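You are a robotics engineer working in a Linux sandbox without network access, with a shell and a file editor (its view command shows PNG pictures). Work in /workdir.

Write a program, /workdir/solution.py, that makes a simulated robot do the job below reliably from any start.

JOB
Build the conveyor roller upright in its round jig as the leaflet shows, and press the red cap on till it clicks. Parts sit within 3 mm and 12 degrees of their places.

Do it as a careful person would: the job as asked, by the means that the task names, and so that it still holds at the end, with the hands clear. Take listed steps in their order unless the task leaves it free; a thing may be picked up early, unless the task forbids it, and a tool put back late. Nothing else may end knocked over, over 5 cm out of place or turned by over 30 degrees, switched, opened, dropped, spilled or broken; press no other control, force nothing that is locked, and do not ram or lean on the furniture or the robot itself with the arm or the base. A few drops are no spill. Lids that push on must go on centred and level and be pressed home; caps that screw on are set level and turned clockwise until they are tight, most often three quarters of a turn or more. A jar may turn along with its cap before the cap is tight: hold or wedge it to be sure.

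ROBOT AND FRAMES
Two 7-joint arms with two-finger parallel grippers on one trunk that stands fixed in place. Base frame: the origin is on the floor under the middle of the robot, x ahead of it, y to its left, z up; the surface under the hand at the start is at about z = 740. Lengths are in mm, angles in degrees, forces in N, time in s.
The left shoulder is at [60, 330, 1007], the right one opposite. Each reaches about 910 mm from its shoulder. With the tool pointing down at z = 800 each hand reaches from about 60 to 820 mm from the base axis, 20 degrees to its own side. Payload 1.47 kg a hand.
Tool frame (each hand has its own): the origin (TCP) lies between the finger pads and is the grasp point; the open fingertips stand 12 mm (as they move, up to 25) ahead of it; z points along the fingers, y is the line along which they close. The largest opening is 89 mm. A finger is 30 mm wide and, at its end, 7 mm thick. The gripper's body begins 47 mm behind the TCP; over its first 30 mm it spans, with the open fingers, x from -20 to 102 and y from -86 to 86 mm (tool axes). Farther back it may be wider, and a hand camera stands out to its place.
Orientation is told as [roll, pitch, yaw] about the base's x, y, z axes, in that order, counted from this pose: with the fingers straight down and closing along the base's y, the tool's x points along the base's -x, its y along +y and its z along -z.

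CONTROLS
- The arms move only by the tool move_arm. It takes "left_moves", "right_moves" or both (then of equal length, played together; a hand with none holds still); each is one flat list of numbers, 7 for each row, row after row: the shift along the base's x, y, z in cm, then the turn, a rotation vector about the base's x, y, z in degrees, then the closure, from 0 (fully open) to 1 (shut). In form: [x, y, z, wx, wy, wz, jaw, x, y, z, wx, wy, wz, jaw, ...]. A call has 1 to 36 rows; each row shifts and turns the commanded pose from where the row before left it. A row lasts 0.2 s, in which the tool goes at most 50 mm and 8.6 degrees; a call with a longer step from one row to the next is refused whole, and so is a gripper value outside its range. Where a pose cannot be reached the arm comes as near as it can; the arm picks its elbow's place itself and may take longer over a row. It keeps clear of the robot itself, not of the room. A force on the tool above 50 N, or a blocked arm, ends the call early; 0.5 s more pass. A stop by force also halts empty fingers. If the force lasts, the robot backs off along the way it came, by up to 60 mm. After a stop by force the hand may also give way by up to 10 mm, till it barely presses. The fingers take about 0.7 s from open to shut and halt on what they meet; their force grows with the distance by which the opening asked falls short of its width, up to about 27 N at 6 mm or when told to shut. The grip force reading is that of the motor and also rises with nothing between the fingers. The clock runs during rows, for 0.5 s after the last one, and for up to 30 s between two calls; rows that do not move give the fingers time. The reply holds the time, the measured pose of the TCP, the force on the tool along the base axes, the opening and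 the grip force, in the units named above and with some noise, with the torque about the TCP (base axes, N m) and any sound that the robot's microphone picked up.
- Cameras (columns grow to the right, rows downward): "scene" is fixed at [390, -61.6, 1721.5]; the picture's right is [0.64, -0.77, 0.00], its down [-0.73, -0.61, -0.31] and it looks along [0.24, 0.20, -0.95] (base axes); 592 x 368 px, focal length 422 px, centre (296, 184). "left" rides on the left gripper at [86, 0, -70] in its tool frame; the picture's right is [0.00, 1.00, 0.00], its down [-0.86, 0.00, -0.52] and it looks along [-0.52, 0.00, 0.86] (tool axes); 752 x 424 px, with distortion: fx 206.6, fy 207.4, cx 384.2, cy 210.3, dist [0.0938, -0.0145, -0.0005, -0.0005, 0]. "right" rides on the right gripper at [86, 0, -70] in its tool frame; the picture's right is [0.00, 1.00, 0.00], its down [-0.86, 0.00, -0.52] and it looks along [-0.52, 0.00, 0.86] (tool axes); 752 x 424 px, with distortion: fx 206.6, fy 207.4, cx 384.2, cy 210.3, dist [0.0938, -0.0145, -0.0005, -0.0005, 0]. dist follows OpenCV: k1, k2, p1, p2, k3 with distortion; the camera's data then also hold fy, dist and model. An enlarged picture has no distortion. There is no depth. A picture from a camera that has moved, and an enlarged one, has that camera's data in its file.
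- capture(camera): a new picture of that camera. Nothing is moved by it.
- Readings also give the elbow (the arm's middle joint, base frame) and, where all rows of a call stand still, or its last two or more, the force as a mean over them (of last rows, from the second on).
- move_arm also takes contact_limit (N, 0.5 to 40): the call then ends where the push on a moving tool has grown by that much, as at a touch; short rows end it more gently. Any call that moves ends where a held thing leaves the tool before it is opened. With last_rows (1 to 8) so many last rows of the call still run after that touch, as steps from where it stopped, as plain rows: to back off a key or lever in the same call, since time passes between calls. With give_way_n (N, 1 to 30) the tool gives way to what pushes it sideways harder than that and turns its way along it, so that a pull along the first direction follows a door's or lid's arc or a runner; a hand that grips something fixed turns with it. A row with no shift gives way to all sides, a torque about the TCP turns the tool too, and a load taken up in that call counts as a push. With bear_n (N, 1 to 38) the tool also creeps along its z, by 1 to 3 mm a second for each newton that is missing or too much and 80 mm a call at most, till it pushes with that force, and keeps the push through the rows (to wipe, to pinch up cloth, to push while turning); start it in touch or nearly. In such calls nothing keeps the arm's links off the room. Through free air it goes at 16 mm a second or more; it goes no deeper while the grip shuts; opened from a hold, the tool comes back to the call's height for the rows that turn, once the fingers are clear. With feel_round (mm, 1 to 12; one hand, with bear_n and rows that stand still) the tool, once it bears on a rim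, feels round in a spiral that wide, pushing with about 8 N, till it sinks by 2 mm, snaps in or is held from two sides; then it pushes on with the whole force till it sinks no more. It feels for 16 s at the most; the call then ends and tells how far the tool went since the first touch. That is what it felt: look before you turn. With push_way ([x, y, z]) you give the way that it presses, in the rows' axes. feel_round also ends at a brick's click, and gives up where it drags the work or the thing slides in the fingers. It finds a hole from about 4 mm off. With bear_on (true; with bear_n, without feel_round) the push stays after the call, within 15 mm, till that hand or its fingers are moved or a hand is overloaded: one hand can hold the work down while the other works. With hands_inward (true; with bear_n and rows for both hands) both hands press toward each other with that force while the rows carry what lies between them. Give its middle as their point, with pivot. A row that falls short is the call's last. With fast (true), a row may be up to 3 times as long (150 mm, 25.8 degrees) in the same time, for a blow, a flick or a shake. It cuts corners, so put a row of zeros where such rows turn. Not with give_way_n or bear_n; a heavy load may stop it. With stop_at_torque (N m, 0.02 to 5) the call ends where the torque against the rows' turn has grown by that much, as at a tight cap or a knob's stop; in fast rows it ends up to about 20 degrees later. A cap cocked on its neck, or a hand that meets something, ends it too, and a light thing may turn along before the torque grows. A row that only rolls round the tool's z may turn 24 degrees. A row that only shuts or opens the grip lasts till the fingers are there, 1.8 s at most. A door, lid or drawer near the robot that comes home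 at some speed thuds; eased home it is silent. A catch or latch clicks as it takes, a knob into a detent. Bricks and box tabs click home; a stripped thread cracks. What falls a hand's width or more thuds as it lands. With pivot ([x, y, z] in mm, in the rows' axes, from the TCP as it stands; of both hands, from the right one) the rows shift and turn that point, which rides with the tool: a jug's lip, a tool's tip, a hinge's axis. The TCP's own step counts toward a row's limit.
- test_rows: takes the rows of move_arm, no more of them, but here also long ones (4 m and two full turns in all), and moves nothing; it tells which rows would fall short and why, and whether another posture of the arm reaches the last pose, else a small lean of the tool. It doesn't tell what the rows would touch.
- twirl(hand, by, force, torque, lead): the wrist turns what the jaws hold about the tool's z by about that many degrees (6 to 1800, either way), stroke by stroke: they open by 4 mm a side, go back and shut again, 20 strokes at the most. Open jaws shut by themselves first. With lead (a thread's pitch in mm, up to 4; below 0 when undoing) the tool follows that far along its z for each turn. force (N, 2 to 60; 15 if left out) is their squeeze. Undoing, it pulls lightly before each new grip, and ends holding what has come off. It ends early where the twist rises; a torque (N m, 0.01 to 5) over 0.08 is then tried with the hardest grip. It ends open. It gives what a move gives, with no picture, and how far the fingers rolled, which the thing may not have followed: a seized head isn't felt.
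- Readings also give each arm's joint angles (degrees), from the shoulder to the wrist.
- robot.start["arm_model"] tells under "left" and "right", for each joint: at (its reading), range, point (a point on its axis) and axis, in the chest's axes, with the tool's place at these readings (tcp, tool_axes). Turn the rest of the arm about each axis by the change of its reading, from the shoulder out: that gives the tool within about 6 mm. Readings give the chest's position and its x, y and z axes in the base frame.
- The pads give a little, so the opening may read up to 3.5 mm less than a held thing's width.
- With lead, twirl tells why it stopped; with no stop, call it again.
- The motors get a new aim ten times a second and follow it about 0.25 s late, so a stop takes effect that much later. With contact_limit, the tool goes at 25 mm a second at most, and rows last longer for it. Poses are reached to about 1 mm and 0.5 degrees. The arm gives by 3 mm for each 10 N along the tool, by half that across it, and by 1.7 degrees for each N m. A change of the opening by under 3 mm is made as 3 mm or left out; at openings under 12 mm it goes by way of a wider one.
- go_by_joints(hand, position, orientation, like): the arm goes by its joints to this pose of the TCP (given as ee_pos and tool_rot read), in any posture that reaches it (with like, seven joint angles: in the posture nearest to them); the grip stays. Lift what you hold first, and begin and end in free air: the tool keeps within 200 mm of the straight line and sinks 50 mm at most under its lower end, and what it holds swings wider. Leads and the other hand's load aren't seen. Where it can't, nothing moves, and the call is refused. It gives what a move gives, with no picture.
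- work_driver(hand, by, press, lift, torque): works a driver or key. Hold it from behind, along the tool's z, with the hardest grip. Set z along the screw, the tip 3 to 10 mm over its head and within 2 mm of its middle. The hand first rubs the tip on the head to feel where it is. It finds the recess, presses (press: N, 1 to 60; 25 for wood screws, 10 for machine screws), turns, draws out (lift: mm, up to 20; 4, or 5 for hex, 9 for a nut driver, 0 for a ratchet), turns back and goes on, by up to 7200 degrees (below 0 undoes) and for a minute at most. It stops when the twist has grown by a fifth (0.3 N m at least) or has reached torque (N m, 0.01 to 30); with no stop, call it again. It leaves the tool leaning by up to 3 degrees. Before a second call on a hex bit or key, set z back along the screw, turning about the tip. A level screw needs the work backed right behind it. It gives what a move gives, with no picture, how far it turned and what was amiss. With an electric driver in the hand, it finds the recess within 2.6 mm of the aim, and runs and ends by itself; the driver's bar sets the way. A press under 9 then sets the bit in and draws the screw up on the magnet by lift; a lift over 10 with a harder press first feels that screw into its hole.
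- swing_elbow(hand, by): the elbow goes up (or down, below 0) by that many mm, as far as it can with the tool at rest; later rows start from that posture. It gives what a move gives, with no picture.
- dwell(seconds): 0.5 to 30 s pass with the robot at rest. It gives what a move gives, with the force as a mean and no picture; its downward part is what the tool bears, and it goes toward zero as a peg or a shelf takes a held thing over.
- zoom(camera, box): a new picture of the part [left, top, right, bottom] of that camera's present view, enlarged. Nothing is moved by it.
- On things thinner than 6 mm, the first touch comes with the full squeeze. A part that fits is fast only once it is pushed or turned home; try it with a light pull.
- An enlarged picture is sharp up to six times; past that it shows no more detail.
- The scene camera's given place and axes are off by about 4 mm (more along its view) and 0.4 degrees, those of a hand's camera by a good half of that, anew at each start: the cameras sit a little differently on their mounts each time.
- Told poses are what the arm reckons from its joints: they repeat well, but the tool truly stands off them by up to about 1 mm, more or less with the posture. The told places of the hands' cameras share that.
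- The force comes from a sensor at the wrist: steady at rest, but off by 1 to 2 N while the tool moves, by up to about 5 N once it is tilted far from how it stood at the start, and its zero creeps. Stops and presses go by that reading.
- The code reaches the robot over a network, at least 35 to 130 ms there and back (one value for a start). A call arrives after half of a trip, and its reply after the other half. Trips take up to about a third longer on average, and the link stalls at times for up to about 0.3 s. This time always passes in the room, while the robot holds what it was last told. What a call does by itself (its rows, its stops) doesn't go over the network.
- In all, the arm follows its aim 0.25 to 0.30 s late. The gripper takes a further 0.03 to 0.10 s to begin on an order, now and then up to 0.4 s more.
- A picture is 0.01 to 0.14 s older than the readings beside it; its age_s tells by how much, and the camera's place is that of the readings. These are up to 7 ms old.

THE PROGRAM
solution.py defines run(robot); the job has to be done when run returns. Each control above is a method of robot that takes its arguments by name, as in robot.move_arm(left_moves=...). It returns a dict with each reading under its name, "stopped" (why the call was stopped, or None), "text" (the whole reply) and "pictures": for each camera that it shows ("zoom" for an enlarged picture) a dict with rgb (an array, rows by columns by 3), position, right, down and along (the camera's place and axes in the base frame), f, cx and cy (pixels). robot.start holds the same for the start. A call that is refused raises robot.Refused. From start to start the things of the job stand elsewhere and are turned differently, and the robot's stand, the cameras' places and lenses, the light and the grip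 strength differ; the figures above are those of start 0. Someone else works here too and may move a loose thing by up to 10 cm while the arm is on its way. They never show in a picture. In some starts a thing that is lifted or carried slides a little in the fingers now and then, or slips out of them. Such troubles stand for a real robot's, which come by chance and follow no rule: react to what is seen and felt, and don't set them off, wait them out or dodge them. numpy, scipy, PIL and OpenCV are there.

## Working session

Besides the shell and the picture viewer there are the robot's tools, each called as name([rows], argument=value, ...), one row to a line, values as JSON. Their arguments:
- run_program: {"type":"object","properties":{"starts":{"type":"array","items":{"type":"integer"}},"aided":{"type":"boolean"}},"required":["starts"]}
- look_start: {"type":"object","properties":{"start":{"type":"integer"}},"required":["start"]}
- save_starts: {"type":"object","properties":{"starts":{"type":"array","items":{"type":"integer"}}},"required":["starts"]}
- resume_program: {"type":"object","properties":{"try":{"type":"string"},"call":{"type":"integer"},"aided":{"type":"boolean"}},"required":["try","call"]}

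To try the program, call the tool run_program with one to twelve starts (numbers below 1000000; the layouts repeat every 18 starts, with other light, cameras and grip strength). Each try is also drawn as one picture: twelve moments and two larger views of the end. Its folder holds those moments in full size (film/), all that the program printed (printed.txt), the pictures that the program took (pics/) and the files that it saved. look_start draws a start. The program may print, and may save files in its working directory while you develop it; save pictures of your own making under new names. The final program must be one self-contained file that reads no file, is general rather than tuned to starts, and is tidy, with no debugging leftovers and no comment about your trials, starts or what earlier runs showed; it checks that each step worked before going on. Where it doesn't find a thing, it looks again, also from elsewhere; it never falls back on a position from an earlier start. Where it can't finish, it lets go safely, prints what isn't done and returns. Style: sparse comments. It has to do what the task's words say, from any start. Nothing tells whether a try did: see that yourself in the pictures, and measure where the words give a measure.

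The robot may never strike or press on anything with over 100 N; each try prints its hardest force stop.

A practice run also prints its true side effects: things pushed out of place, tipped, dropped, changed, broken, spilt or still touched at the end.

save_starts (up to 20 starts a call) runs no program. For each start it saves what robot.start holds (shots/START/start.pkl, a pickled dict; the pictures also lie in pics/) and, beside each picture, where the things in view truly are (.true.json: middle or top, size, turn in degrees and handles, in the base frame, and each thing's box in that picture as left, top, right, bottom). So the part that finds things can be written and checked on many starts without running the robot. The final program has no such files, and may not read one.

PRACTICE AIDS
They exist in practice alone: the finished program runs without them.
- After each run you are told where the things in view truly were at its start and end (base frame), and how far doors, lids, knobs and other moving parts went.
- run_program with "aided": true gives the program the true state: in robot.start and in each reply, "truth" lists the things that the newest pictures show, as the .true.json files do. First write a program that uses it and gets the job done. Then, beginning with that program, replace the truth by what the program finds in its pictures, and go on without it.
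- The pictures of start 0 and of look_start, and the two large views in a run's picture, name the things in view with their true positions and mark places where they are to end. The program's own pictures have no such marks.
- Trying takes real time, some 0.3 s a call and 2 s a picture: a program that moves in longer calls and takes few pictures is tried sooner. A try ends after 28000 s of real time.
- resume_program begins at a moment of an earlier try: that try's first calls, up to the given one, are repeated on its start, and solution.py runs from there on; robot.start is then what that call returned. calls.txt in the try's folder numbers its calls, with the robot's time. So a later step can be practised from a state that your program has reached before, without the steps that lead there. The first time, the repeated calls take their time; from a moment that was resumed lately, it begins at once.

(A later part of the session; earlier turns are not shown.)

```bash
cd /workdir && cat dev/p6_job.py
```

```text
# ---------------------------------------------------------------- the job

class Job:
    def __init__(self, robot):
        self.robot = robot
        self.arms = [Arm(robot, side) for side in ("left", "right")]
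        self.bench = Bench()
        self.planner = Planner(self.bench)
        self.load = self.overview = None
        self.surveys = 0

    # ---- getting about

    def hang(self, rot):
        """How far the held part reaches below the TCP."""
        if not self.load:
            return 0.0
        _, part, held = self.load
        return -part.rims(held.carried(np.zeros(3), rot))[:, 2].min()

    def rise(self, arm):
        high = self.planner.over(arm, arm.aim, arm.aim_rot, self.hang(arm.aim_rot))
        if high[2] > arm.aim[2] + 1:
            straight = HOVER
            if self.bench.tip and length((arm.aim - self.bench.boss)[:2]) < 35:
                straight = max(HOVER, self.bench.tip.middle[2] + 45 - arm.aim[2])
            arm.go(arm.aim + min(straight, high[2] - arm.aim[2]) * UP, step=15)
            arm.go(high, step=30)

    def park(self, arm):
        if not arm.parked:
            self.rise(arm)
            arm.travel(*park_pose(arm))
            arm.parked = True

    def come_over(self, arm, pos, rot, joints=None):
        """Brings a hand high above a pose, at which the arm is to have the joints given."""
        for other in self.arms:
            if other is not arm:
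                self.park(other)
        self.rise(arm)
        arm.travel(self.planner.over(arm, pos, rot, self.hang(rot)), rot, joints)

    def carry(self, pos, way):
        """Takes the held part to a place near a way, by a short and low path if there is one."""
        (arm, part, held), rot = self.load, way.rot
        climb = max(pos[2] - arm.aim[2], 0) * UP
        paths = [[], [(arm.aim + climb / 2, arm.aim_rot)], [(arm.aim + climb, arm.aim_rot)],
                 [(arm.aim + climb + 45 * UP, arm.aim_rot), (pos + 45 * UP, rot)]]
        for waypoints in paths:
            if self.planner.passable(part, held, waypoints + [(pos, rot)], way):
                for waypoint in waypoints:
                    arm.go(*waypoint, step=25)
                break
        else:
            self.come_over(arm, pos, rot, way.joints)
        arm.go(pos, rot, step=25, rest=2)

    def feel_down(self, arm, by, step, force=4):
        """Lowers the hand. Returns False if it met something."""
        return arm.shift(-by * UP, step=step, contact_limit=force)

    # ---- looking

    def look_from(self, arm, eye, rot, point, zoom):
        self.come_over(arm, eye - rot @ CAMERA_PLACE, rot)
        arm.go(opening=FULL_OPENING, rest=2)
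        return arm.look(point, zoom)

    def get_ready(self):
        for arm in self.arms:
            self.park(arm)
            arm.go(opening=FULL_OPENING, rest=1)
        self.bench.find_board([arm.look(np.array([600.0, 0.0, self.bench.top]), 1.1) for arm in self.arms])
        for arm in self.arms:
            self.calibrate(arm)
        self.survey()

    def calibrate(self, arm):
        """Finds where the hand's camera truly sits, by the fingers' outline against the board."""
        found = []
        for ahead, aside in ((-20, 170), (20, 90), (-10, 230), (30, 30)):
            arm.mount = np.zeros(3)
            rot = leaning(0)
            eye = self.bench.middle + [ahead, aside * arm.kinematics.outward, 340]
            view = self.look_from(arm, eye, rot, eye - rot @ (CAMERA_PLACE - [0, 0, 5]), 2.6)
            (pos, rot, opening), view.hand = view.hand, None
            guesses = [Pose(pos + deeper * view.axes[2] + lower * view.axes[1], rot)
                       for deeper in (-7, 0, 7) for lower in (-5, 0, 5)]
            pads = best_fit([view], Pads(opening), guesses, [2, 2, 2, 0, 0, 0], blurs=(1, 0.5, 0.2), trust=0.001)
            found.append(pads.inside(pos, rot))
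            if pads.match > 0.68:
                break
        if best_of(*found).match < 0.45:
            raise Setback(f"the {arm.side} camera does not see its fingers well")
        arm.mount = -best_of(*found).middle

    def survey(self):
        """Looks over the whole board, each time from somewhere else."""
        bench = self.bench
        ahead, aside, height = ((-110, 170, 450), (-40, 110, 420), (-130, 250, 470), (-70, 210, 380))[self.surveys % 4]
        self.surveys += 1
        views = []
        for arm in self.arms:
            side = arm.kinematics.outward
            eye = bench.middle + [ahead, aside * side, height]
            views.append(self.look_from(arm, eye, leaning(0, 23), bench.middle + [-15, 170 * side, 0], height / 250))
        jig = bench.find_jig(views) or bench.jig
        if jig is None:
            raise Setback("the jig is not in sight")
        if bench.jig is None:
            self.gauge_jig(jig)
        elif length((jig.middle - bench.jig.middle)[:2]) > 8:
            known = bench.jig
            bench.place_jig(jig)
            try:
                self.measure_jig(self.look_at_stack())
            except Setback:
                bench.place_jig(known)
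        bench.find_board(views)
        bench.take_stock(views)

    def look_at_stack(self, aside=0):
        bench = self.bench
        back, height = (30, 230) if bench.tip is None else (180, 335)
        options = []
        for arm in self.arms:
            azimuth = azimuth_of(bench.boss - arm.kinematics.shoulder) + aside * arm.kinematics.outward
            eye, rot = bench.boss - back * heading(azimuth) + height * UP, leaning(azimuth)
            options.append((self.planner.strain(arm, eye - rot @ CAMERA_PLACE, rot) + 40 * arm.parked, eye, rot, arm))
        _, eye, rot, arm = min(options, key=lambda option: option[0])
        return self.look_from(arm, eye, rot, bench.boss + (-10 if bench.tip is None else 70) * UP, 3.6)

    def gauge_jig(self, rough):
        """Measures the jig from right above, and by its size in the picture the height of the board."""
        bench = self.bench
        bench.jig = rough
        try:
            view = self.look_at_stack()
        finally:
            bench.jig = None
        guesses = [Pose(view.onto(view.project(rough.middle), rough.middle[2] + rise)) for rise in range(-16, 17, 8)]
        jig = best_fit([view], JIG.shape, guesses, [5, 5, 3, 0, 0, 0], blurs=(2.5, 1.2, 0.6, 0.3))
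        jig = fit_closely([view], JIG.shape, jig, [1, 1, 4, 0, 0, 0])
        if jig.match < 0.55:
            raise Setback("the jig is not seen well")
        bench.jig, bench.top = jig, jig.middle[2] - JIG.height / 2

    def measure_jig(self, view):
        bench = self.bench
        shape = JIG_BASE if bench.tip else JIG.shape
        jig = best_of(*(fit_closely([view], shape, bench.jig, [aside, aside, 0, 0, 0, 0]) for aside in (3, 0.8)))
        if jig.match < 0.3:
            raise Setback("the jig is not where it was")
        if not bench.tip or length(jig.middle - bench.jig.middle) > 2:
            bench.place_jig(jig)

    def measure_tip(self, view, free, spread, needed):
        """Measures where the shaft's tip is and how its flats are turned. Returns whether it was seen well."""
        bench = self.bench
        shape = shaft_top(free)
        guess = Pose(np.r_[bench.tip.middle[:2], bench.boss[2] + SHAFT.height - BOTTOM_PIN], bench.tip.rot)
        tip = fit_closely([view], replace(shape, hexagons=(), prism=()), guess, [spread, spread, 0, 0, 0, 0])
        if shape.hexagons:
            turned = [Pose(tip.middle, tip.rot @ turn(UP * angle)) for angle in range(-30, 30, 3)]
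            tip = max(turned, key=lambda pose: match_of([view], shape, pose, 0.2))
            tip = fit([view], shape, tip, [0.2, 0.2, 0.3, 0, 0, 2], blurs=(0.2, 0.1))
        if tip.match > needed:
            bench.tip = tip
        return tip.match > needed

    def inspect(self, part):
        """The part's pose if it is in the jig or on the shaft."""
        for aside in (0, 25 if self.surveys % 2 else -25):
            view = self.look_at_stack(aside)
            self.measure_jig(view)
            pose = self.bench.find_standing_shaft(view) if part is SHAFT else self.bench.find_on_shaft(view, part)
            if pose:
                return pose
        return None

    def locate(self, arm, part, expected):
        """Finds the part from high above, near where it was seen last."""
        bench = self.bench
        arm.go(opening=FULL_OPENING, rest=2)
        self.overview = view = arm.look(expected.middle, 2.6 if part is SHAFT else 3)
        if part is SHAFT:
            pose = right_way_round([view], [fit_lying_shaft([view], way) for way in (expected, flipped(expected))])
            pose = max([pose, *find_lying_shaft(view, bench.top, 2)], key=lambda p: p.match * 0.5 ** bench.doubts(part, p))
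            pose = pose if pose.match > 0.2 else None
        else:
            pixels = [pixel for _, pixel in bench.candidates(view, part)]
            pixels.sort(key=lambda pixel: length(pixel - view.project(expected.middle)))
            pose = recognise(view, part, pixels[:4], bench.top)
            if pose and (pose.match < part.sure or tilt_of(pose.axis) > 6):
                view = arm.look(pose.middle, 6 if part.width < 30 else 4.5)
                pose = recognise(view, part, [view.project(pose.middle)], bench.top)
        if pose is None:
            bench.mistaken.append((part, expected.middle))
            raise Setback(f"the {part.name} is not where it was seen")
        pose = bench.at_rest(view, part, pose, 6)
        bench.update(expected, part, pose)
        return pose

    def refine(self, arm, part, pose):
        """The part's pose from close above."""
        view = arm.look(pose.middle, 2.4 if part is SHAFT else 4)
        if part is SHAFT:
            pose = triangulate_shaft(self.overview, view, pose, self.bench.floor(pose.middle))
        else:
            pose = fit_part([view], part, pose, 1.5, 3)
        if pose.match < 0.65 * part.sure:
            self.bench.mistaken.append((part, pose.middle))
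            raise Setback(f"the {part.name} is no longer under the hand")
        return self.bench.at_rest(view, part, pose, 3.5)

    def holds(self):
        arm, part, held = self.load
        return abs(arm.width - part.span(held) + 0.7) < 3

    def look_in_hand(self, first=False):
        """Measures how the part sits between the fingers. Returns the picture."""
        arm, part, held = self.load
        if not self.holds():
            raise Setback(f"the {part.name} is not between the fingers")
        point, zoom = (held.at(35), 1.3) if part is SHAFT else (held.middle, 4 if part.width > 30 else 6)
        view = arm.look(arm.pos + arm.rot @ point, zoom)
        expected = held.carried(*view.hand[:2])
        pose = fit_held(view, part, expected)
        if first and not part.reversible:
            poses = pose, fit_held(view, part, replace(flipped(expected), match=0.0))
            pose = right_way_round([view], poses) if part is SHAFT else best_of(*poses)
        if pose.match < 0.55 * part.sure:
            raise Setback(f"the {part.name} sits badly between the fingers")
        self.load = arm, part, right_way_up(part, pose.inside(*view.hand[:2]))
        return view

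    # ---- picking up and putting down

    def approach(self, part, pose):
        """Brings a hand over a loose part. Returns its pose and a grip, if there is one."""
        planner = self.planner
        first = part is not SHAFT and planner.plan(self.arms, part, pose) or planner.lookout(self.arms, pose.middle)
        if first is None:
            self.bench.mistaken.append((part, pose.middle))
            raise Setback(f"the {part.name} is out of reach")
        self.come_over(first.arm, first.pos, first.rot, first.joints)
        pose = self.locate(first.arm, part, pose)
        grip = planner.plan(self.arms, part, pose)
        if grip and (grip.arm is not first.arm or length(grip.joints - first.joints) > 4):
            self.come_over(grip.arm, grip.pos, grip.rot, grip.joints)
        return pose, grip

    def pick(self, part, expected, grip, lift=HOVER):
        """Takes the part from under the hand. Returns the pose that it had."""
        bench, arm = self.bench, grip.arm
        arm.go(opening=FULL_OPENING)
        arm.go(grip.pos + HOVER * UP, grip.rot, step=30, rest=2)
        pose = self.refine(arm, part, expected)
        span = part.span(grip.holding(part, expected))
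        if abs(pose.axis[2]) < 0.7:
            spin = turn(UP * wrap(azimuth_of(pose.axis) - azimuth_of(expected.axis), 180))
            grip.pos, grip.rot = expected.middle + spin @ (grip.pos - expected.middle), spin @ grip.rot
        grip.pos = grip.pos + pose.middle - expected.middle
        grip.pos = grip.pos + max(0, SKIM - self.planner.floor_gap(arm, grip.pos, grip.rot, span - 1.5)) * UP
        if part is SHAFT and not bench.posts and pose.middle[2] > bench.top + 14:
            bench.posts = [[*(pose.at(h) + aside * np.cross(UP, pose.axis))[:2], 6, pose.middle[2] + 1]
                           for h in (-37.5, 32.5) for aside in (-7, 0, 7)]
        arm.go(opening=grip.opening)
        arm.settle(grip.pos + HOVER * UP, grip.rot, 0.8)
        self.reach_down(grip, part, span)
        held = replace(grip, pos=arm.pos, rot=arm.rot).holding(part, pose)
        bench.update(expected)
        self.load = arm, part, held
        arm.move(opening=0, rest=2)
        if not self.holds():
            raise Setback(f"the fingers missed the {part.name}")
        bench.bumps = []
        arm.go(arm.aim + lift * UP, step=12, rest=2)
        return pose

    def reach_down(self, grip, part, span):
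        """Lowers the open fingers round the part, as far as the surface under it lets them."""
        arm, bench = grip.arm, self.bench
        gap, gap_shut = (self.planner.floor_gap(arm, grip.pos, grip.rot, w) for w in (grip.opening, span - 1.5))
        beyond = gap + 3 if gap_shut < 4 else 0
        if not (self.feel_down(arm, HOVER - 6, 4) and self.feel_down(arm, 6 + beyond, 1, 3)):
            touched = arm.pos[2] - (grip.pos[2] - gap)
            if touched > gap + 3:
                bench.bumps.append((grip.pos, grip.rot[:, 1]))
                raise Setback(f"the fingers met something beside the {part.name}")
            if beyond and abs(touched) < 3 and bench.off_board(grip.pos) < -25:
                bench.set_top(bench.top + touched / 2)
            arm.go(arm.aim + (gap - gap_shut + 1) * UP)
        arm.go(rest=2)

    def let_go(self, opening):
        arm, self.load = self.load[0], None
        arm.go(opening=opening, rest=1)

    def put_aside(self):
        arm, part, held = self.load
        way = self.planner.way_down(arm, self.arms, part, held)
        self.carry(way.entry, way)
        if self.feel_down(arm, 25, 3):
            self.feel_down(arm, 12, 1)
        self.let_go(way.opening)
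        pose = held.carried(arm.pos, arm.rot)
        standing = abs(pose.axis[2]) > 0.7
        pose.middle[2] = self.bench.top + (part.height if standing else part.width) / 2
        pose.rot = pose.rot if standing else lying(azimuth_of(pose.axis))
        self.bench.update(None, part, pose)
        self.rise(arm)
        return pose

    def make_room(self, part, pose):
        """Moves the nearest loose neighbour of a part that no hand can get at."""
        self.bench.bumps = []
        for kind, other in sorted(self.bench.loose, key=lambda entry: length(entry[1].middle - pose.middle))[1:]:
            if length(other.middle - pose.middle) < 130 and self.planner.plan(self.arms, kind, other):
                return self.shift_aside(kind, other)
        raise Setback(f"no hand can get at the {part.name}")

    def shift_aside(self, part, pose):
        pose, grip = self.approach(part, pose)
        if grip is None:
            raise Setback(f"no hand can get at the {part.name}")
        self.pick(part, pose, grip)
        self.put_aside()

    def fetch(self, part):
        """Ends with the part held so that it can go into the stack, after setting it down elsewhere if need be."""
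        poses = [pose for kind, pose in self.bench.loose if kind is part]
        if not poses:
            raise Setback(f"the {part.name} is not in sight")
        pose = min(poses, key=lambda p: length(p.middle - self.bench.boss) + 400 * self.bench.doubts(part, p))
        for _ in range(4):
            pose, grip = self.approach(part, pose)
            if grip is None:
                self.make_room(part, pose)
                continue
            way = None if propped(part, self.pick(part, pose, grip)) else self.way_on()
            if way:
                return way
            pose = self.put_aside()
        raise Setback(f"the {part.name} cannot be held the right way")

    def take_off(self, part, pose):
        """Lifts a part that is stuck on the shaft off it."""
        grip = self.planner.confirmed(self.planner.grips(self.arms, part, pose))
        if grip is None:
            raise Setback(f"no hand can get at the {part.name} on the shaft")
        self.come_over(grip.arm, grip.pos, grip.rot, grip.joints)
        self.pick(part, pose, grip, self.bench.tip.middle[2] + 10 - pose.at(-part.height / 2)[2])
        way = self.way_on()
        if way is None:
            raise Setback(f"the {part.name} is held the wrong way")
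        return way

    def way_on(self):
        arm, part, held = self.load
        if next(self.planner.ways_on(arm, part, held), None) is None:
            return None
        self.look_in_hand(first=True)
        return self.planner.confirmed(self.planner.ways_on(*self.load), carrying=True)

    def clear_the_way(self):
        """Moves the parts that the stack would later bar the way to."""
        for part, pose in list(self.bench.loose):
            if part is not SHAFT and length((pose.middle - self.bench.boss)[:2]) < 200:
                grips = self.planner.grips(self.arms, part, pose, built=ORDER)
                if not grips or grips[0].cost > 130:
                    self.shift_aside(part, pose)

    # ---- building

    def stand_shaft(self, way):
        bench, arm = self.bench, way.arm
        ahead = unit(way.rot[:, 2] * [1, 1, 0])
        inward = np.cross(UP, ahead) * np.sign(np.cross(UP, ahead) @ (arm.kinematics.shoulder - way.pos) + 1e-6)
        self.carry(way.pos + (BOTTOM_PIN + 25) * UP - 35 * ahead + 100 * inward, way)
        self.measure_jig(arm.look(bench.boss, 4))
        self.look_in_hand()
        searches = [np.zeros(3)] + [1.8 * side * way for way in (ahead, inward) for side in (-1, 1)]
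        for offset in searches + [3.4 * turn(UP * angle) @ ahead for angle in range(0, 360, 60)]:
            held = self.load[2]
            if not 38 < upright_lean(held.axis) < 100:
                break
            rot = turn_between(way.rot @ held.axis, UP) @ way.rot
            aim = bench.boss - rot @ held.at(-SHAFT.height / 2)
            arm.settle(aim + 20 * UP, rot, 1.0)
            arm.settle(aim + self.sight_hole() + offset + 12 * UP, rot, 0.4)
            if self.feel_down(arm, 12 + BOTTOM_PIN + 6, 1.4):
                arm.go(arm.aim + 45 * UP, step=10)
                raise Setback("the shaft missed the jig")
            arm.ease_in()
            self.look_in_hand()
            off = self.foot() - bench.boss
            if abs(off[2] + BOTTOM_PIN) < 6 and length(off[:2]) < 7:
                bench.tip = Pose(bench.boss + (SHAFT.height - BOTTOM_PIN) * UP)
                self.let_go(way.opening + 10)
                arm.go(arm.aim - 45 * ahead, step=15)
                return
            arm.go(arm.aim + (10 - off[2]) * UP, step=10, rest=2)
        raise Setback("the shaft does not go into the jig")

    def sight_hole(self):
        """How much farther than reckoned the jig's hole is from the held shaft's foot, by a picture of both."""
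        (arm, _, held), jig = self.load, self.bench.jig
        view = arm.look(self.bench.boss + 10 * UP, 6)
        shaft = held.carried(*view.hand[:2])
        boss = fit_closely([view], JIG_BOSS, jig, [1.5, 1.5, 0, 0, 0, 0])
        foot = fit_closely([view], SHAFT_FOOT, shaft, [1, 1, 0, 0, 0, 0])
        return (boss.middle - jig.middle - foot.middle + shaft.middle) * (min(boss.match, foot.match) > 0.25)

    def foot(self):
        """The middle of the held part's lower end."""
        arm, part, held = self.load
        return held.carried(arm.pos, arm.rot).at(-part.height / 2)

    def line_up(self, rot, nudge=0.0):
        """Brings the held part's bore right over the shaft's tip. Returns the tool axes."""
        arm, part, held = self.load
        tip = self.bench.tip
        rot = turn_between(rot @ held.axis, UP) @ rot
        if part.six_sided:
            rot = turn(UP * wrap(azimuth_of(tip.rot[:, 0]) - azimuth_of(rot @ held.rot[:, 0]), 60)) @ rot
        arm.settle(tip.middle + nudge + 6 * UP - rot @ held.at(-part.height / 2), rot, 0.4)
        return rot

    def thread(self, way):
        bench = self.bench
        arm, part, held = self.load
        ahead = unit(way.rot[:, 2] * [1, 1, 0])
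        lowest = (way.pos + way.rot @ held.middle)[2] - part.height / 2
        sight = way.rot @ (held.at(part.height / 2) - CAMERA_PLACE) + part.width / 2 * ahead
        slant = max(sight @ ahead / -sight[2], 0)
        back = part.width / 2 + max(16, (part.height + 40) * slant)
        self.carry(way.pos + (bench.tip.middle[2] + 10 - lowest) * UP - back * ahead, way)
        for nudge in (0, -1.5, 1.5):
            self.look_in_hand()
            if not 30 < upright_lean(self.load[2].axis) < 97:
                raise Setback(f"the {part.name} has swivelled between the fingers")
            if not self.measure_tip(arm.look(bench.tip.at(-15), 6), bench.tip.middle[2] - bench.seat, 1.5, 0.2):
                raise Setback("the shaft's tip is not where it was")
            rot = self.line_up(way.rot, nudge * slant * ahead)
            if part.six_sided and abs(upright_lean(self.load[2].axis) - LEAN) < 4:
                self.measure_tip(self.look_in_hand(), bench.tip.middle[2] - bench.seat, 0.6, 0.45)
                self.line_up(rot)
            if self.slide_down(lowest):
                self.let_go(way.opening)
                arm.go(arm.aim + 1.5 * UP - (part.width / 2 + 32) * ahead, step=15)
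                return
            arm.go(arm.aim + (bench.tip.middle[2] + 10 - self.foot()[2]) * UP, step=6)
            arm.go(arm.aim - back * ahead, rest=2)
        raise Setback(f"the {part.name} does not go down the shaft")

    def slide_down(self, lowest):
        """Lowers the held part along the shaft. Returns whether it got far enough to be let go."""
        (arm, part, _), bench = self.load, self.bench
        tip = bench.tip.middle[2]
        end = lowest - (2 if lowest < bench.seat + 1 else 0)
        enough = tip - (TOP_PIN + 5 if part.six_sided else 3 if part is CAP else 9)
        for twist in (15, -30, 45, 0) if part.six_sided else (0,):
            for z, step in ((tip - TOP_PIN - 5, 1.4), (lowest + 4, 4), (end, 1)):
                z, foot = max(z, end), self.foot()[2]
                if z < foot - 0.3:
                    free = arm.move(arm.aim + bench.on_shaft(z) - bench.on_shaft(foot), step=step, contact_limit=5)
                    if not free and (self.foot()[2] < lowest + 8 or not self.holds() or arm.press_down(5, 3) < 2):
                        break
            if not self.holds():
                raise Setback(f"the {part.name} left the fingers")
            if self.foot()[2] < max(enough, lowest + 3):
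                return True
            if not twist or self.foot()[2] > tip - 15:
                break
            axis, third = bench.on_shaft(arm.aim[2]), turn(UP * twist / 3)
            arm.go(arm.aim + 4 * UP)
            for _ in range(3):
                arm.go(axis + third @ (arm.aim - axis), third @ arm.aim_rot)
        return False

    def press_cap(self, cap):
        """Presses on the cap with the shut fingers, harder and harder, till it clicks."""
        bench, planner = self.bench, self.planner
        top = bench.on_shaft(cap.at(CAP.height / 2)[2])
        options = []
        for arm in self.arms:
            for lean in (12, 20, 30, 40, 50):
                for azimuth in range(-90, 91, 15):
                    rot = leaning(azimuth, lean)
                    pos = top - rot @ finger_corner(0)
                    options.append(Reach(arm, pos, rot, 0, planner.strain(arm, pos, rot) + 2 * lean + 30 * arm.parked))
        way = planner.confirmed(options)
        if way is None:
            raise Setback("no hand can get at the cap's top")
        arm = way.arm
        self.come_over(arm, way.pos, way.rot, way.joints)
        arm.go(opening=0, rest=1)
        arm.settle(way.pos + 8 * UP)
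        self.feel_down(arm, 16, 1, 3)
        for force in (14, 26, 38):
            arm.press_down(force, 11)
            if self.clicked():
                break
        arm.shift(25 * UP, step=5)
        if not self.clicked():
            raise Setback("the cap has not clicked")

    def clicked(self):
        return any(arm.clicked for arm in self.arms)

    def add(self, part, again):
        bench = self.bench
        pose = self.inspect(part) if again else None
        if pose is None or bench.stuck(part, pose):
            way = self.take_off(part, pose) if pose else self.fetch(part)
            for arm in self.arms:
                arm.clicked = False
            self.stand_shaft(way) if part is SHAFT else self.thread(way)
            pose = self.inspect(part)
        if pose is None or bench.stuck(part, pose):
            raise Setback(f"the {part.name} is not in its place")
        if part is CAP:
            self.press_cap(pose)
            if self.inspect(part) is None:
                raise Setback("the cap came off")
        bench.count_in(part)

    def free_hands(self):
        if self.load:
            arm, part, _ = self.load
            if self.holds():
                self.put_aside()
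            else:
                self.let_go(max(part.width, arm.width) + 14)
        for arm in self.arms:
            if not arm.parked:
                self.rise(arm)

    def persist(self, step, tries):
        """Tries a step till it works. After a setback the hands are freed and the bench is looked over."""
        for attempt in range(tries):
            try:
                if attempt:
                    self.free_hands()
                    if self.bench.jig:
                        self.survey()
                return step(attempt > 0)
            except Exception as trouble:
                print(f"Setback: {trouble}.")
        raise GiveUp

    def build(self):
        self.persist(lambda again: self.get_ready(), 3)
        try:
            self.persist(lambda again: self.clear_the_way(), 3)
        except GiveUp:
            self.persist(lambda again: self.free_hands(), 3)
        for part in ORDER:
            self.persist(lambda again: self.add(part, again), 10)

    def withdraw(self):
        for step in (self.free_hands, *(lambda arm=arm: self.park(arm) for arm in self.arms)):
            try:
                step()
            except Exception as trouble:
                print(f"Setback: {trouble}.")


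def run(robot):
    job = Job(robot)
    try:
        job.build()
    except GiveUp:
        print("Not done: " + ", ".join(part.name for part in ORDER[len(job.bench.built):]) + ".")
    job.withdraw()
```

```bash
cd /workdir && cat dev/p4_parts.py; cat dev/tail.py; cat lg.sh dev/lg.sh 2>/dev/null
```

```text
# ---------------------------------------------------------------- the parts

@dataclass(frozen=True)
class Part:
    name: str
    colour: str
    width: float
    height: float
    shape: Shape
    reversible: bool = True
    sure: float = 0.6       # a match that leaves no doubt

    @property
    def six_sided(self):
        return bool(self.shape.hexagons)

    def span(self, held):
        """The width between the fingers for a pose in the tool frame."""
        return self.height if abs(held.axis[1]) > 0.7 else self.width

    def rims(self, pose):
        points = np.concatenate([ring(self.width / 2, h * self.height, 12)[:, 0] for h in np.linspace(-0.5, 0.5, 9)])
        return pose.middle + points @ pose.rot.T


def both_ends(*pairs):
    return tuple((size, side * height) for size, height in pairs for side in (1, -1))


def tube(name, colour, width, height, bore):
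    outer, half = width / 2, height / 2
    return Part(name, colour, width, height,
                Shape(((outer, -half, half),), both_ends((outer, half - 0.6), (bore / 2, half)), bore=bore / 2))


WHEEL = Part("black wheel", "black", 50, 14, Shape(
    ((25, -3.5, 3.5), (10.5, -7, 7)), both_ends((25, 4), (21, 5), (20, 3.5), (10.5, 7)), both_ends((10.5, 7)), 5.8),
    sure=0.52)
GEAR = Part("orange gear", "orange", 42, 16, Shape(
    ((17.5, -5, 5), (10.5, -8, 8)), both_ends((10.5, 8)), both_ends((10.5, 8)), 5.8, teeth=(18, 17.7, 21.6, 5)),
    sure=0.5)
LONG_SPACER = tube("white spacer", "white", 19, 36, 12.2)
SHORT_SPACER = tube("blue spacer", "blue", 19, 22, 12.2)
BUSH = tube("yellow bush", "yellow", 22, 14, 8.5)
CAP = Part("red cap", "red", 16, 14, Shape(
    ((8, -7, 4.5), (5, 4.5, 7)), ((7.8, -6.9), (8, 4.5), (5, 7), (4.2, -7))), reversible=False)
JIG = Part("jig", "grey", 90, 41, Shape(
    ((45, -20.5, -4), (16, -4, 20)), ((45, -20.5), (45.1, -3.5), (44.05, -3.5), (15.55, 20.5), (5.05, 20.5))),
    reversible=False)
JIG_BASE = Shape(JIG.shape.barrels[:1], JIG.shape.rings[:3])
JIG_BOSS = Shape(JIG.shape.barrels[1:], JIG.shape.rings[3:])
SHAFT = Part("shaft", "grey", 11.5, 165, Shape(
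    ((4.9, -80.5, -60.5), (9, -60.5, -56.5), (4, 59.5, 80)), ((3, -82.5), (9, -60.5), (9, -56.5), (2.6, 82.5)),
    prism=(10, -56.5, 55.5)), reversible=False, sure=0.42)
SHAFT_FOOT = Shape(SHAFT.shape.barrels[:2], ((4.9, -80.5),) + SHAFT.shape.rings[1:3])
ORDER = (SHAFT, WHEEL, LONG_SPACER, WHEEL, SHORT_SPACER, WHEEL, GEAR, BUSH, CAP)
COLLAR = 4.0
BOTTOM_PIN = 22.0
TOP_PIN = 27.0
BOARD_THICKNESS = 6.0
BOARD_COLOUR = np.array([0.42, 0.57, 0.49], np.float32)
HUES = {"red": -3, "orange": 26, "yellow": 54, "blue": 217}


# ---------------------------------------------------------------- finding parts

def greenish(view):
    red, green, blue = cv2.split(cv2.GaussianBlur(view.rgb, (0, 0), 1.0))
    return (green * green > 1.27 * red * blue) & (green > 1.08 * red) & (green > blue) & (green > 35)


def coloured(view, colour):
    """How much each pixel is of a colour, from 0 to 1, judged against the board's green."""
    board = greenish(view)
    if colour == "grey":
        return ~board
    gain = BOARD_COLOUR / np.median(view.rgb[board], 0) if board.mean() > 0.03 else np.float32(1 / 255)
    hue, saturation, value = cv2.split(cv2.cvtColor(cv2.GaussianBlur(view.rgb, (0, 0), 0.7) * gain, cv2.COLOR_RGB2HSV))
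    if colour == "black":
        return (value < 0.4) & (saturation < 0.4) & ~(board & (value > 0.25))
    if colour == "white":
        return np.clip((value * (1 - saturation) - 0.48) / 0.25, 0, 1)
    reach = {"red": 17, "orange": 12, "yellow": 16, "blue": 20}[colour]
    return (np.abs(wrap(hue - HUES[colour])) < reach) & (saturation > 0.38) & (value > 0.15)


def spots(view, part, floor, hidden=None):
    """The pixels where a patch of the part's colour and size stands out most, each with its contrast."""
    scale = view.scale(view.onto(view.size / 2, floor))
    size = max(3, int(15 * scale) | 1)
    mask = coloured(view, part.colour).astype(np.float32)
    if hidden is not None:
        mask[hidden] = 0
    mask = cv2.morphologyEx(mask, cv2.MORPH_CLOSE, cv2.getStructuringElement(cv2.MORPH_ELLIPSE, (size, size)))
    radius = scale * part.width / 2
    inner, outer = (ndimage.gaussian_filter(mask, share * radius) for share in (0.6, 1.3))
    contrast = inner - outer
    peaks = np.argwhere((contrast == ndimage.maximum_filter(contrast, int(2 * radius))) & (contrast > 0.13))
    found = [(float(contrast[row, column]), np.array([column, row], float)) for row, column in peaks]
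    return sorted(found, key=lambda spot: -spot[0])


def upright_guesses(view, part, pixel, floor):
    tall = part.height > 1.5 * part.width
    return [Pose(view.onto(pixel, floor + part.height / 2 + rise) - rise * UP)
            for rise in ((0, part.height / 2) if tall else (0,))]


def other_guesses(view, part, pixel, floor):
    """The part propped on an edge, on its side or upside down."""
    ways = [(18, azimuth) for azimuth in range(0, 360, 90)]
    ways += [(90, azimuth) for azimuth in range(0, 180 if part.reversible else 360, 30)]
    ways += list(product((36, 58), range(0, 360, 45))) if part.six_sided else []
    ways += [] if part.reversible else [(180, 0)]
    rots = [turn(tilt * heading(azimuth + 90)) for tilt, azimuth in ways]
    return [Pose(view.onto(pixel, floor - part.rims(Pose(np.zeros(3), rot))[:, 2].min()), rot) for rot in rots]


def fit_part(views, part, guess, shift=2.5, tilt=7.0):
    spread = along(guess.rot, [shift] * 3 + [tilt, tilt, 6 if part.shape.teeth else 0])
    if abs(guess.axis[2]) < 0.1:
        spread = spread * [1, 1, 0.3, 0.2, 0.2, 1.3]
    pose = fit_closely(views, replace(part.shape, hexagons=()), guess, spread)
    return fit_flats(views, part.shape, pose) if part.six_sided else pose


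def flipped(pose):
    return Pose(pose.middle, pose.rot @ turn([180, 0, 0]), pose.match)


def colour_share(view, part, pose):
    """How much of the part's body, as the pose puts it in the picture, has the part's colour."""
    body = Pose(pose.middle, 0.8 * pose.rot)
    return float(view.sample(coloured(view, part.colour).astype(np.float32), part.rims(body)[None]).mean())


def overlap(view, part, pose, patch):
    """How well the part's silhouette and a patch of pixels cover each other, from 0 to 1."""
    points = np.concatenate([ring(*r)[:, 0] for r in part.shape.rings]) @ pose.rot.T + pose.middle
    hull = cv2.convexHull(np.int32(16 * view.project(points).clip(-9000, 9000)))
    silhouette = cv2.fillConvexPoly(np.zeros(patch.shape, np.uint8), hull, 1, shift=4) > 0
    return (silhouette & patch).sum() / max((silhouette | patch).sum(), 1)


def patch_at(view, part, pixel, floor):
    """The pixels of a smooth, plainly coloured part."""
    if part.colour not in HUES or part.shape.teeth:
        return None
    rows, columns = np.indices(view.rgb.shape[:2])
    near = np.hypot(columns - pixel[0], rows - pixel[1]) < 1.2 * part.width * view.scale(view.onto(pixel, floor))
    points = cv2.findNonZero(np.uint8(ndimage.binary_opening(coloured(view, part.colour) & near, iterations=2)))
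    return None if points is None else cv2.fillConvexPoly(np.zeros(near.shape, np.uint8), cv2.convexHull(points), 1) > 0


def recognise(view, part, pixels, floor):
    """The part's pose at one of the pixels, the first that leaves no doubt or else the likeliest."""
    best, top = None, -1.0
    rounds = [(upright_guesses,), (other_guesses,)] if part.reversible else [(upright_guesses, other_guesses)]
    for kinds, pixel in product(rounds, pixels):
        patch = patch_at(view, part, pixel, floor)
        for guess in (guess for guesses in kinds for guess in guesses(view, part, pixel, floor)):
            pose = fit_part([view], part, guess)
            merit = pose.match - (0 if patch is None else 3 * np.clip(0.96 - overlap(view, part, pose, patch), 0, 0.15))
            if merit > top:
                best, top = pose, merit
        if top > part.sure:
            break
    return best if best and best.match > 0.65 * part.sure else None


def streaks(view, floor, count):
    """The middle and direction of the thin streaks that differ most from the board."""
    board = greenish(view)
    if board.mean() < 0.03:
        return []
    z, pitch = floor + 14, 2.0
    middle = view.onto(view.size / 2, z)
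    steps = np.arange(-200, 201) * pitch
    points = middle + np.stack([*np.meshgrid(steps, steps, indexing="ij"), np.zeros((len(steps),) * 2)], -1)
    unlike = np.linalg.norm(view.rgb / np.median(view.rgb[board], 0) - 1, axis=2).clip(0, 0.5).astype(np.float32)
    flat = view.sample(np.maximum(unlike, np.float32(0.5) * ~board), points)
    flat[~view.shows(points)] = 0.5
    offsets = np.stack(np.meshgrid(*[np.arange(-42, 43) * pitch] * 2, indexing="ij"), -1)
    found = []
    for azimuth in range(0, 180, 5):
        ahead, aside = offsets @ heading(azimuth)[:2], offsets @ heading(azimuth + 90)[:2]
        strips = [np.float32((np.abs(ahead) < 78) & (np.abs(aside - at) < 3.5)) for at in (0, -14, 14)]
        streak, left, right = (cv2.filter2D(flat, -1, strip / strip.sum()) for strip in strips)
        contrast = streak - np.maximum(left, right)
        peak = np.unravel_index(contrast.argmax(), contrast.shape)
        found.append((contrast[peak], azimuth, points[peak]))
    guesses = []
    for contrast, azimuth, point in sorted(found, key=lambda f: -f[0]):
        if contrast > 0.05 and all(length(other - point) > 50 for other, _ in guesses):
            guesses.append((point, azimuth))
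    return guesses[:count]


def lying(azimuth, slope=0.0):
    return turn(slope * heading(azimuth - 90)) @ np.column_stack([UP, heading(azimuth - 90), heading(azimuth)])


def fit_lying_shaft(views, guess):
    """The shaft's pose at the height and slope of the guess."""
    guesses = [Pose(guess.at(shift), guess.rot) for shift in (-9, 0, 9)]
    rough = best_fit(views, SHAFT.shape, guesses, along(guess.rot, [0, 2, 4, 1.5, 0, 0]), blurs=(2, 1.2, 0.6, 0.3))
    return fit_closely(views, SHAFT.shape, rough, along(rough.rot, [0.3, 1.5, 1.5, 0.5, 0.1, 2]))


def right_way_round(views, poses):
    """That pose of the shaft with which its collar and pins suit the pictures best."""
    return max(poses, key=lambda pose: pose.match + match_of(views, replace(SHAFT.shape, prism=()), pose, 0.3))


def find_lying_shaft(view, floor, count):
    return [right_way_round([view], [fit_lying_shaft([view], Pose(point, lying(azimuth + way))) for way in (0, 180)])
            for point, azimuth in streaks(view, floor, count)]


def fit_propped_shaft(views, view, level, floor):
    """The shaft's pose with one end raised, along the line that a level pose has in one of the pictures."""
    guesses = []
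    for shift, rise, way in product(range(-160, 1, 5), range(15, 91, 15), (1, -1)):
        low = view.onto(view.project(level.at(shift * way)), floor + 6)
        axis = unit(view.onto(view.project(level.at((shift + 150) * way)), floor + 6 + rise) - low)
        guesses += [Pose(low + axis * SHAFT.height / 2, lying(azimuth_of(a), 90 - tilt_of(a))) for a in (axis, -axis)]
    guesses = [guess for guess in guesses if all(other.shows(SHAFT.rims(guess)).mean() > 0.6 for other in views)]
    guesses.sort(key=lambda guess: -match_of(views, SHAFT.shape, guess, 1.2))
    fits = [fit(views, SHAFT.shape, guess, [2] * 6) for guess in guesses[:10:3]]
    return right_way_round(views, fits + [fit(views, SHAFT.shape, flipped(pose), [1] * 6) for pose in fits] + [level])


def triangulate_shaft(above, near, pose, floor):
    """The shaft's pose from two pictures: it may lie in its cradle, on the board or across something."""
    views, pixel = [above, near], above.project(pose.middle)

    def guesses(rests):
        return [Pose(above.onto(pixel, floor + height), lying(azimuth, -slope))
                for height, slope in rests for azimuth in azimuth_of(pose.axis) + np.array([0, 180])]

    level = right_way_round(views, [fit_lying_shaft(views, guess) for guess in guesses([(21, 0), (7, 2)])])
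    rests = [(height, slope) for height in range(9, 54, 2) for slope in range(-34, 35, 2) if height > 4 + abs(slope)]
    others = sorted(guesses(rests), key=lambda guess: -match_of(views, SHAFT.shape, guess, 0.8))[:12:4]
    propped = best_fit(views, SHAFT.shape, others, [1.5, 1.5, 1.5, 1, 1, 1], blurs=(0.7, 0.3, 0.1))
    return propped if propped.match > level.match + 0.12 else level


def fit_held(view, part, expected):
    """The pose of a part between the fingers, in which it may have slid down or swivelled."""
    _, rot, opening = view.hand
    if part is SHAFT:
        across = unit(np.cross(rot[:, 1], expected.axis))
        square = np.column_stack([across, np.cross(expected.axis, across), expected.axis])
        expected = replace(expected, rot=square @ turn(UP * (30 if opening < 10.6 else 0)))
    spin = [0, 0, 0, *expected.axis * (part.six_sided or part is SHAFT)]
    sliding = np.r_[along(rot, [0.7, 0.2, 0.7, 0, 0, 0]), [[0, 0, 2.5, 0, 0, 0], spin]]
    swivelling = np.r_[along(rot, [1, 0.2, 1, 0, 1 if part is SHAFT else 4, 0]), [[0, 0, 1.5, 0, 0, 0], spin]]
    slid = best_of(*(fit_closely([view], part.shape, expected.changed(np.r_[-sunk * UP, 0, 0, 0]), sliding)
                     for sunk in ((0, 7, 14) if part.height > 20 else (0, 5))))
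    poses = [fit_closely([view], part.shape, slid, swivelling)]
    if max(slid.match, poses[0].match) < min(part.sure, expected.match - 0.08):
        swivels = [slid.changed(np.r_[0, 0, 0, pitch * rot[:, 1]]) for pitch in (-30, -18, -7, 7, 18, 30)]
        poses += [fit_closely([view], part.shape, guess, 2 * swivelling) if part is SHAFT else fit_part([view], part, guess)
                  for guess in swivels]
    swivelled = best_of(*poses)
    return swivelled if swivelled.match > slid.match + (0.01 if part is SHAFT else 0.07) else slid


def shaft_top(free):
    """The shape of as much of the standing shaft as sticks out, with heights counted from its tip."""
    pin, rings = ((4, -min(free, 23), -2.5),), ((2.6, 0), (4, -2.5))
    if free < TOP_PIN + 5:
        return Shape(pin, rings)
    return Shape(pin, rings, ((10, -TOP_PIN),), prism=(10, -min(free, 55), -TOP_PIN))


# ================= development logging
import pickle, time, traceback
_log = open('log.txt', 'w', buffering=1); _views = []; _depth = [0]; _t0 = time.time(); _state = {'t': 0, 'truth': {}}
def _f(x):
    if isinstance(x, Pose): return f"Pose({np.round(x.middle,1).tolist()} tilt {tilt_of(x.axis):.1f}@{azimuth_of(x.axis):.0f} spin {azimuth_of(x.rot[:,0])%60:.1f} m {x.match:.2f})"
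    if isinstance(x, Part): return x.name
    if isinstance(x, Arm): return x.side
    if isinstance(x, View): return f"view{x.n}"
    if isinstance(x, Reach): return f"Reach({x.arm.side} {np.round(x.pos).tolist()} az {azimuth_of(np.cross(x.rot[:,1],UP))+180:.0f} lean {np.degrees(np.arctan2(x.rot[2,0],-x.rot[2,2])):.0f} cost {x.cost:.0f})"
    if isinstance(x, np.ndarray): return 'R' if x.ndim > 1 else str(np.round(x, 1).tolist())
    if isinstance(x, (list, tuple)): return '[' + ', '.join(map(_f, x)) + ']'
    if isinstance(x, float): return f"{x:.1f}"
    return str(x)
def _p(*a): print(f"{_state['t']:6.1f} {time.time()-_t0:4.0f} " + ' ' * _depth[0], *a, file=_log)
def _wrap(cls, name, after=None, enter=True):
    fn = getattr(cls, name)
    def w(self, *a, **k):
        if enter: _p(name, *map(_f, a))
        _depth[0] += 1
        try: r = fn(self, *a, **k)
        except Exception as e:
            _depth[0] -= 1
            if not getattr(e, 'told', 0): _p(name, '!!', repr(e)[:150], '' if isinstance(e, Setback) else 'BUG ' + traceback.format_exc())
            e.told = 1; raise
        _depth[0] -= 1
        if after or r is not None: _p(name, '->', _f(r) if r is not None else '', after(self) if after else '')
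        return r
    setattr(cls, name, w)
def _held(j):
    a, p, h = j.load
    return f"held {np.round(h.middle,1).tolist()} lean {np.degrees(np.arctan2(h.axis[0],-h.axis[2])):.1f} roll {np.degrees(h.axis[1]):.1f} m {h.match:.2f} w {a.width}"
for _n in ('pick', 'put_aside', 'stand_shaft', 'thread', 'press_cap', 'add', 'free_hands', 'survey', 'come_over', 'approach', 'take_off', 'make_room', 'shift_aside'):
    if hasattr(Job, _n): _wrap(Job, _n)
for _n in ('inspect', 'locate', 'refine', 'way_on', 'sight_hole'): _wrap(Job, _n, enter=False)
_wrap(Job, 'slide_down', lambda j: f"foot {j.foot()[2]:.1f} seat {j.bench.seat:.1f}", False)
_wrap(Job, 'look_in_hand', _held, False)
_wrap(Job, 'measure_jig', lambda j: _f(j.bench.jig) + f' v{len(_views)-1}', False)
_wrap(Job, 'measure_tip', lambda j: _f(j.bench.tip) + f' v{len(_views)-1}', False)
_wrap(Job, 'calibrate', lambda j: _f([a.mount for a in j.arms]), False)
_wrap(Planner, 'plan', enter=False); _wrap(Planner, 'way_down', enter=False)
_wrap(Bench, 'take_stock', lambda b: f"board {_f(b.low)} {_f(b.high)} {b.top:.1f}" + ''.join(f"\n\t\t{p.name} {_f(q)}" for p, q in b.loose), False)
_pass = Planner.passable
def _pass2(self, part, held, waypoints, way):
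    r = _pass(self, part, held, waypoints, way); arm = way.arm
    if not r and len(waypoints) == 3: _p('   NOPASS', arm.side, _f(arm.joints), _f(arm.aim), _f(turn_of(arm.aim_rot)), _f(waypoints[-1][0]), _f(turn_of(waypoints[-1][1])), _f(way.pos))
    return r
Planner.passable = _pass2
_look = Arm.look
def _look2(self, *a):
    v = _look(self, *a); v.n = len(_views)
    _views.append(dict(rgb=v.rgb.astype('u1'), position=v.position, right=v.axes[0], down=v.axes[1], along=v.axes[2], f=v.focal,
                       cx=v.middle[0] + .5, cy=v.middle[1] + .5, hand=v.hand, t=_state['t'], truth=_state.get('last')))
    return v
Arm.look = _look2
class _Spy:
    def __init__(self, robot): self._r = robot; self._n = 0
    def __getattr__(self, name):
        fn = getattr(self._r, name)
        if name in ('start', 'Refused'): return fn
        def call(**k):
            try: r = fn(**k)
            except self._r.Refused as e: _p('   refused', name, str(e)[:60], np.round(k.get('position', [])), np.round(k.get('like', []))); raise
            self._n += 1; _state['t'] = r.get('t', _state['t']); _state['last'] = r.get('truth')
            side = k.get('hand') or ('left' if 'left_moves' in k else 'right')
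            if name != 'zoom' and self._n > 8 and abs(r[side + '_elbow'][1]) > 375: _p('   ELBOW', name, side, r[side + '_elbow'], r[side + '_joint angles'])
            odd = [l for l in r['text'].split('\n') if any(w in l for w in ('sound', 'lean', 'short', 'heard'))]
            if name != 'zoom' and (r['stopped'] and 'as much as was asked' not in r['stopped'] or odd or _state.get('verbose')):
                _p(f'   #{self._n}', side, r[side + '_ee_pos'], 'F', r.get(side + '_mean force', r[side + '_force']), 'w', r[side + '_grip_width'], str(r['stopped'])[:70], *[o[:150] for o in odd])
            return r
        return call
_press = Job.press_cap
def _press2(self, *a):
    _state['verbose'] = True
    try: return _press(self, *a)
    finally: _state['verbose'] = False
Job.press_cap = _press2
_run = run
def run(robot):
    try: _run(_Spy(robot))
    except Exception: _p(traceback.format_exc()); print(traceback.format_exc()[-600:])
    pickle.dump(_views, open('views.pkl', 'wb'))
# usage: lg.sh run_folder [from-pattern] [lines]
grep -v $'^\t' /workdir/runs/$1/log.txt | grep -v -E ' (come_over|plan|locate|measure_jig) ' | awk -v p="${2:-.}" '$0~p{f=1} f' | sed 's/Pose//; s/  */ /g' | cut -c1-${4:-150} | head -${3:-60}
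```

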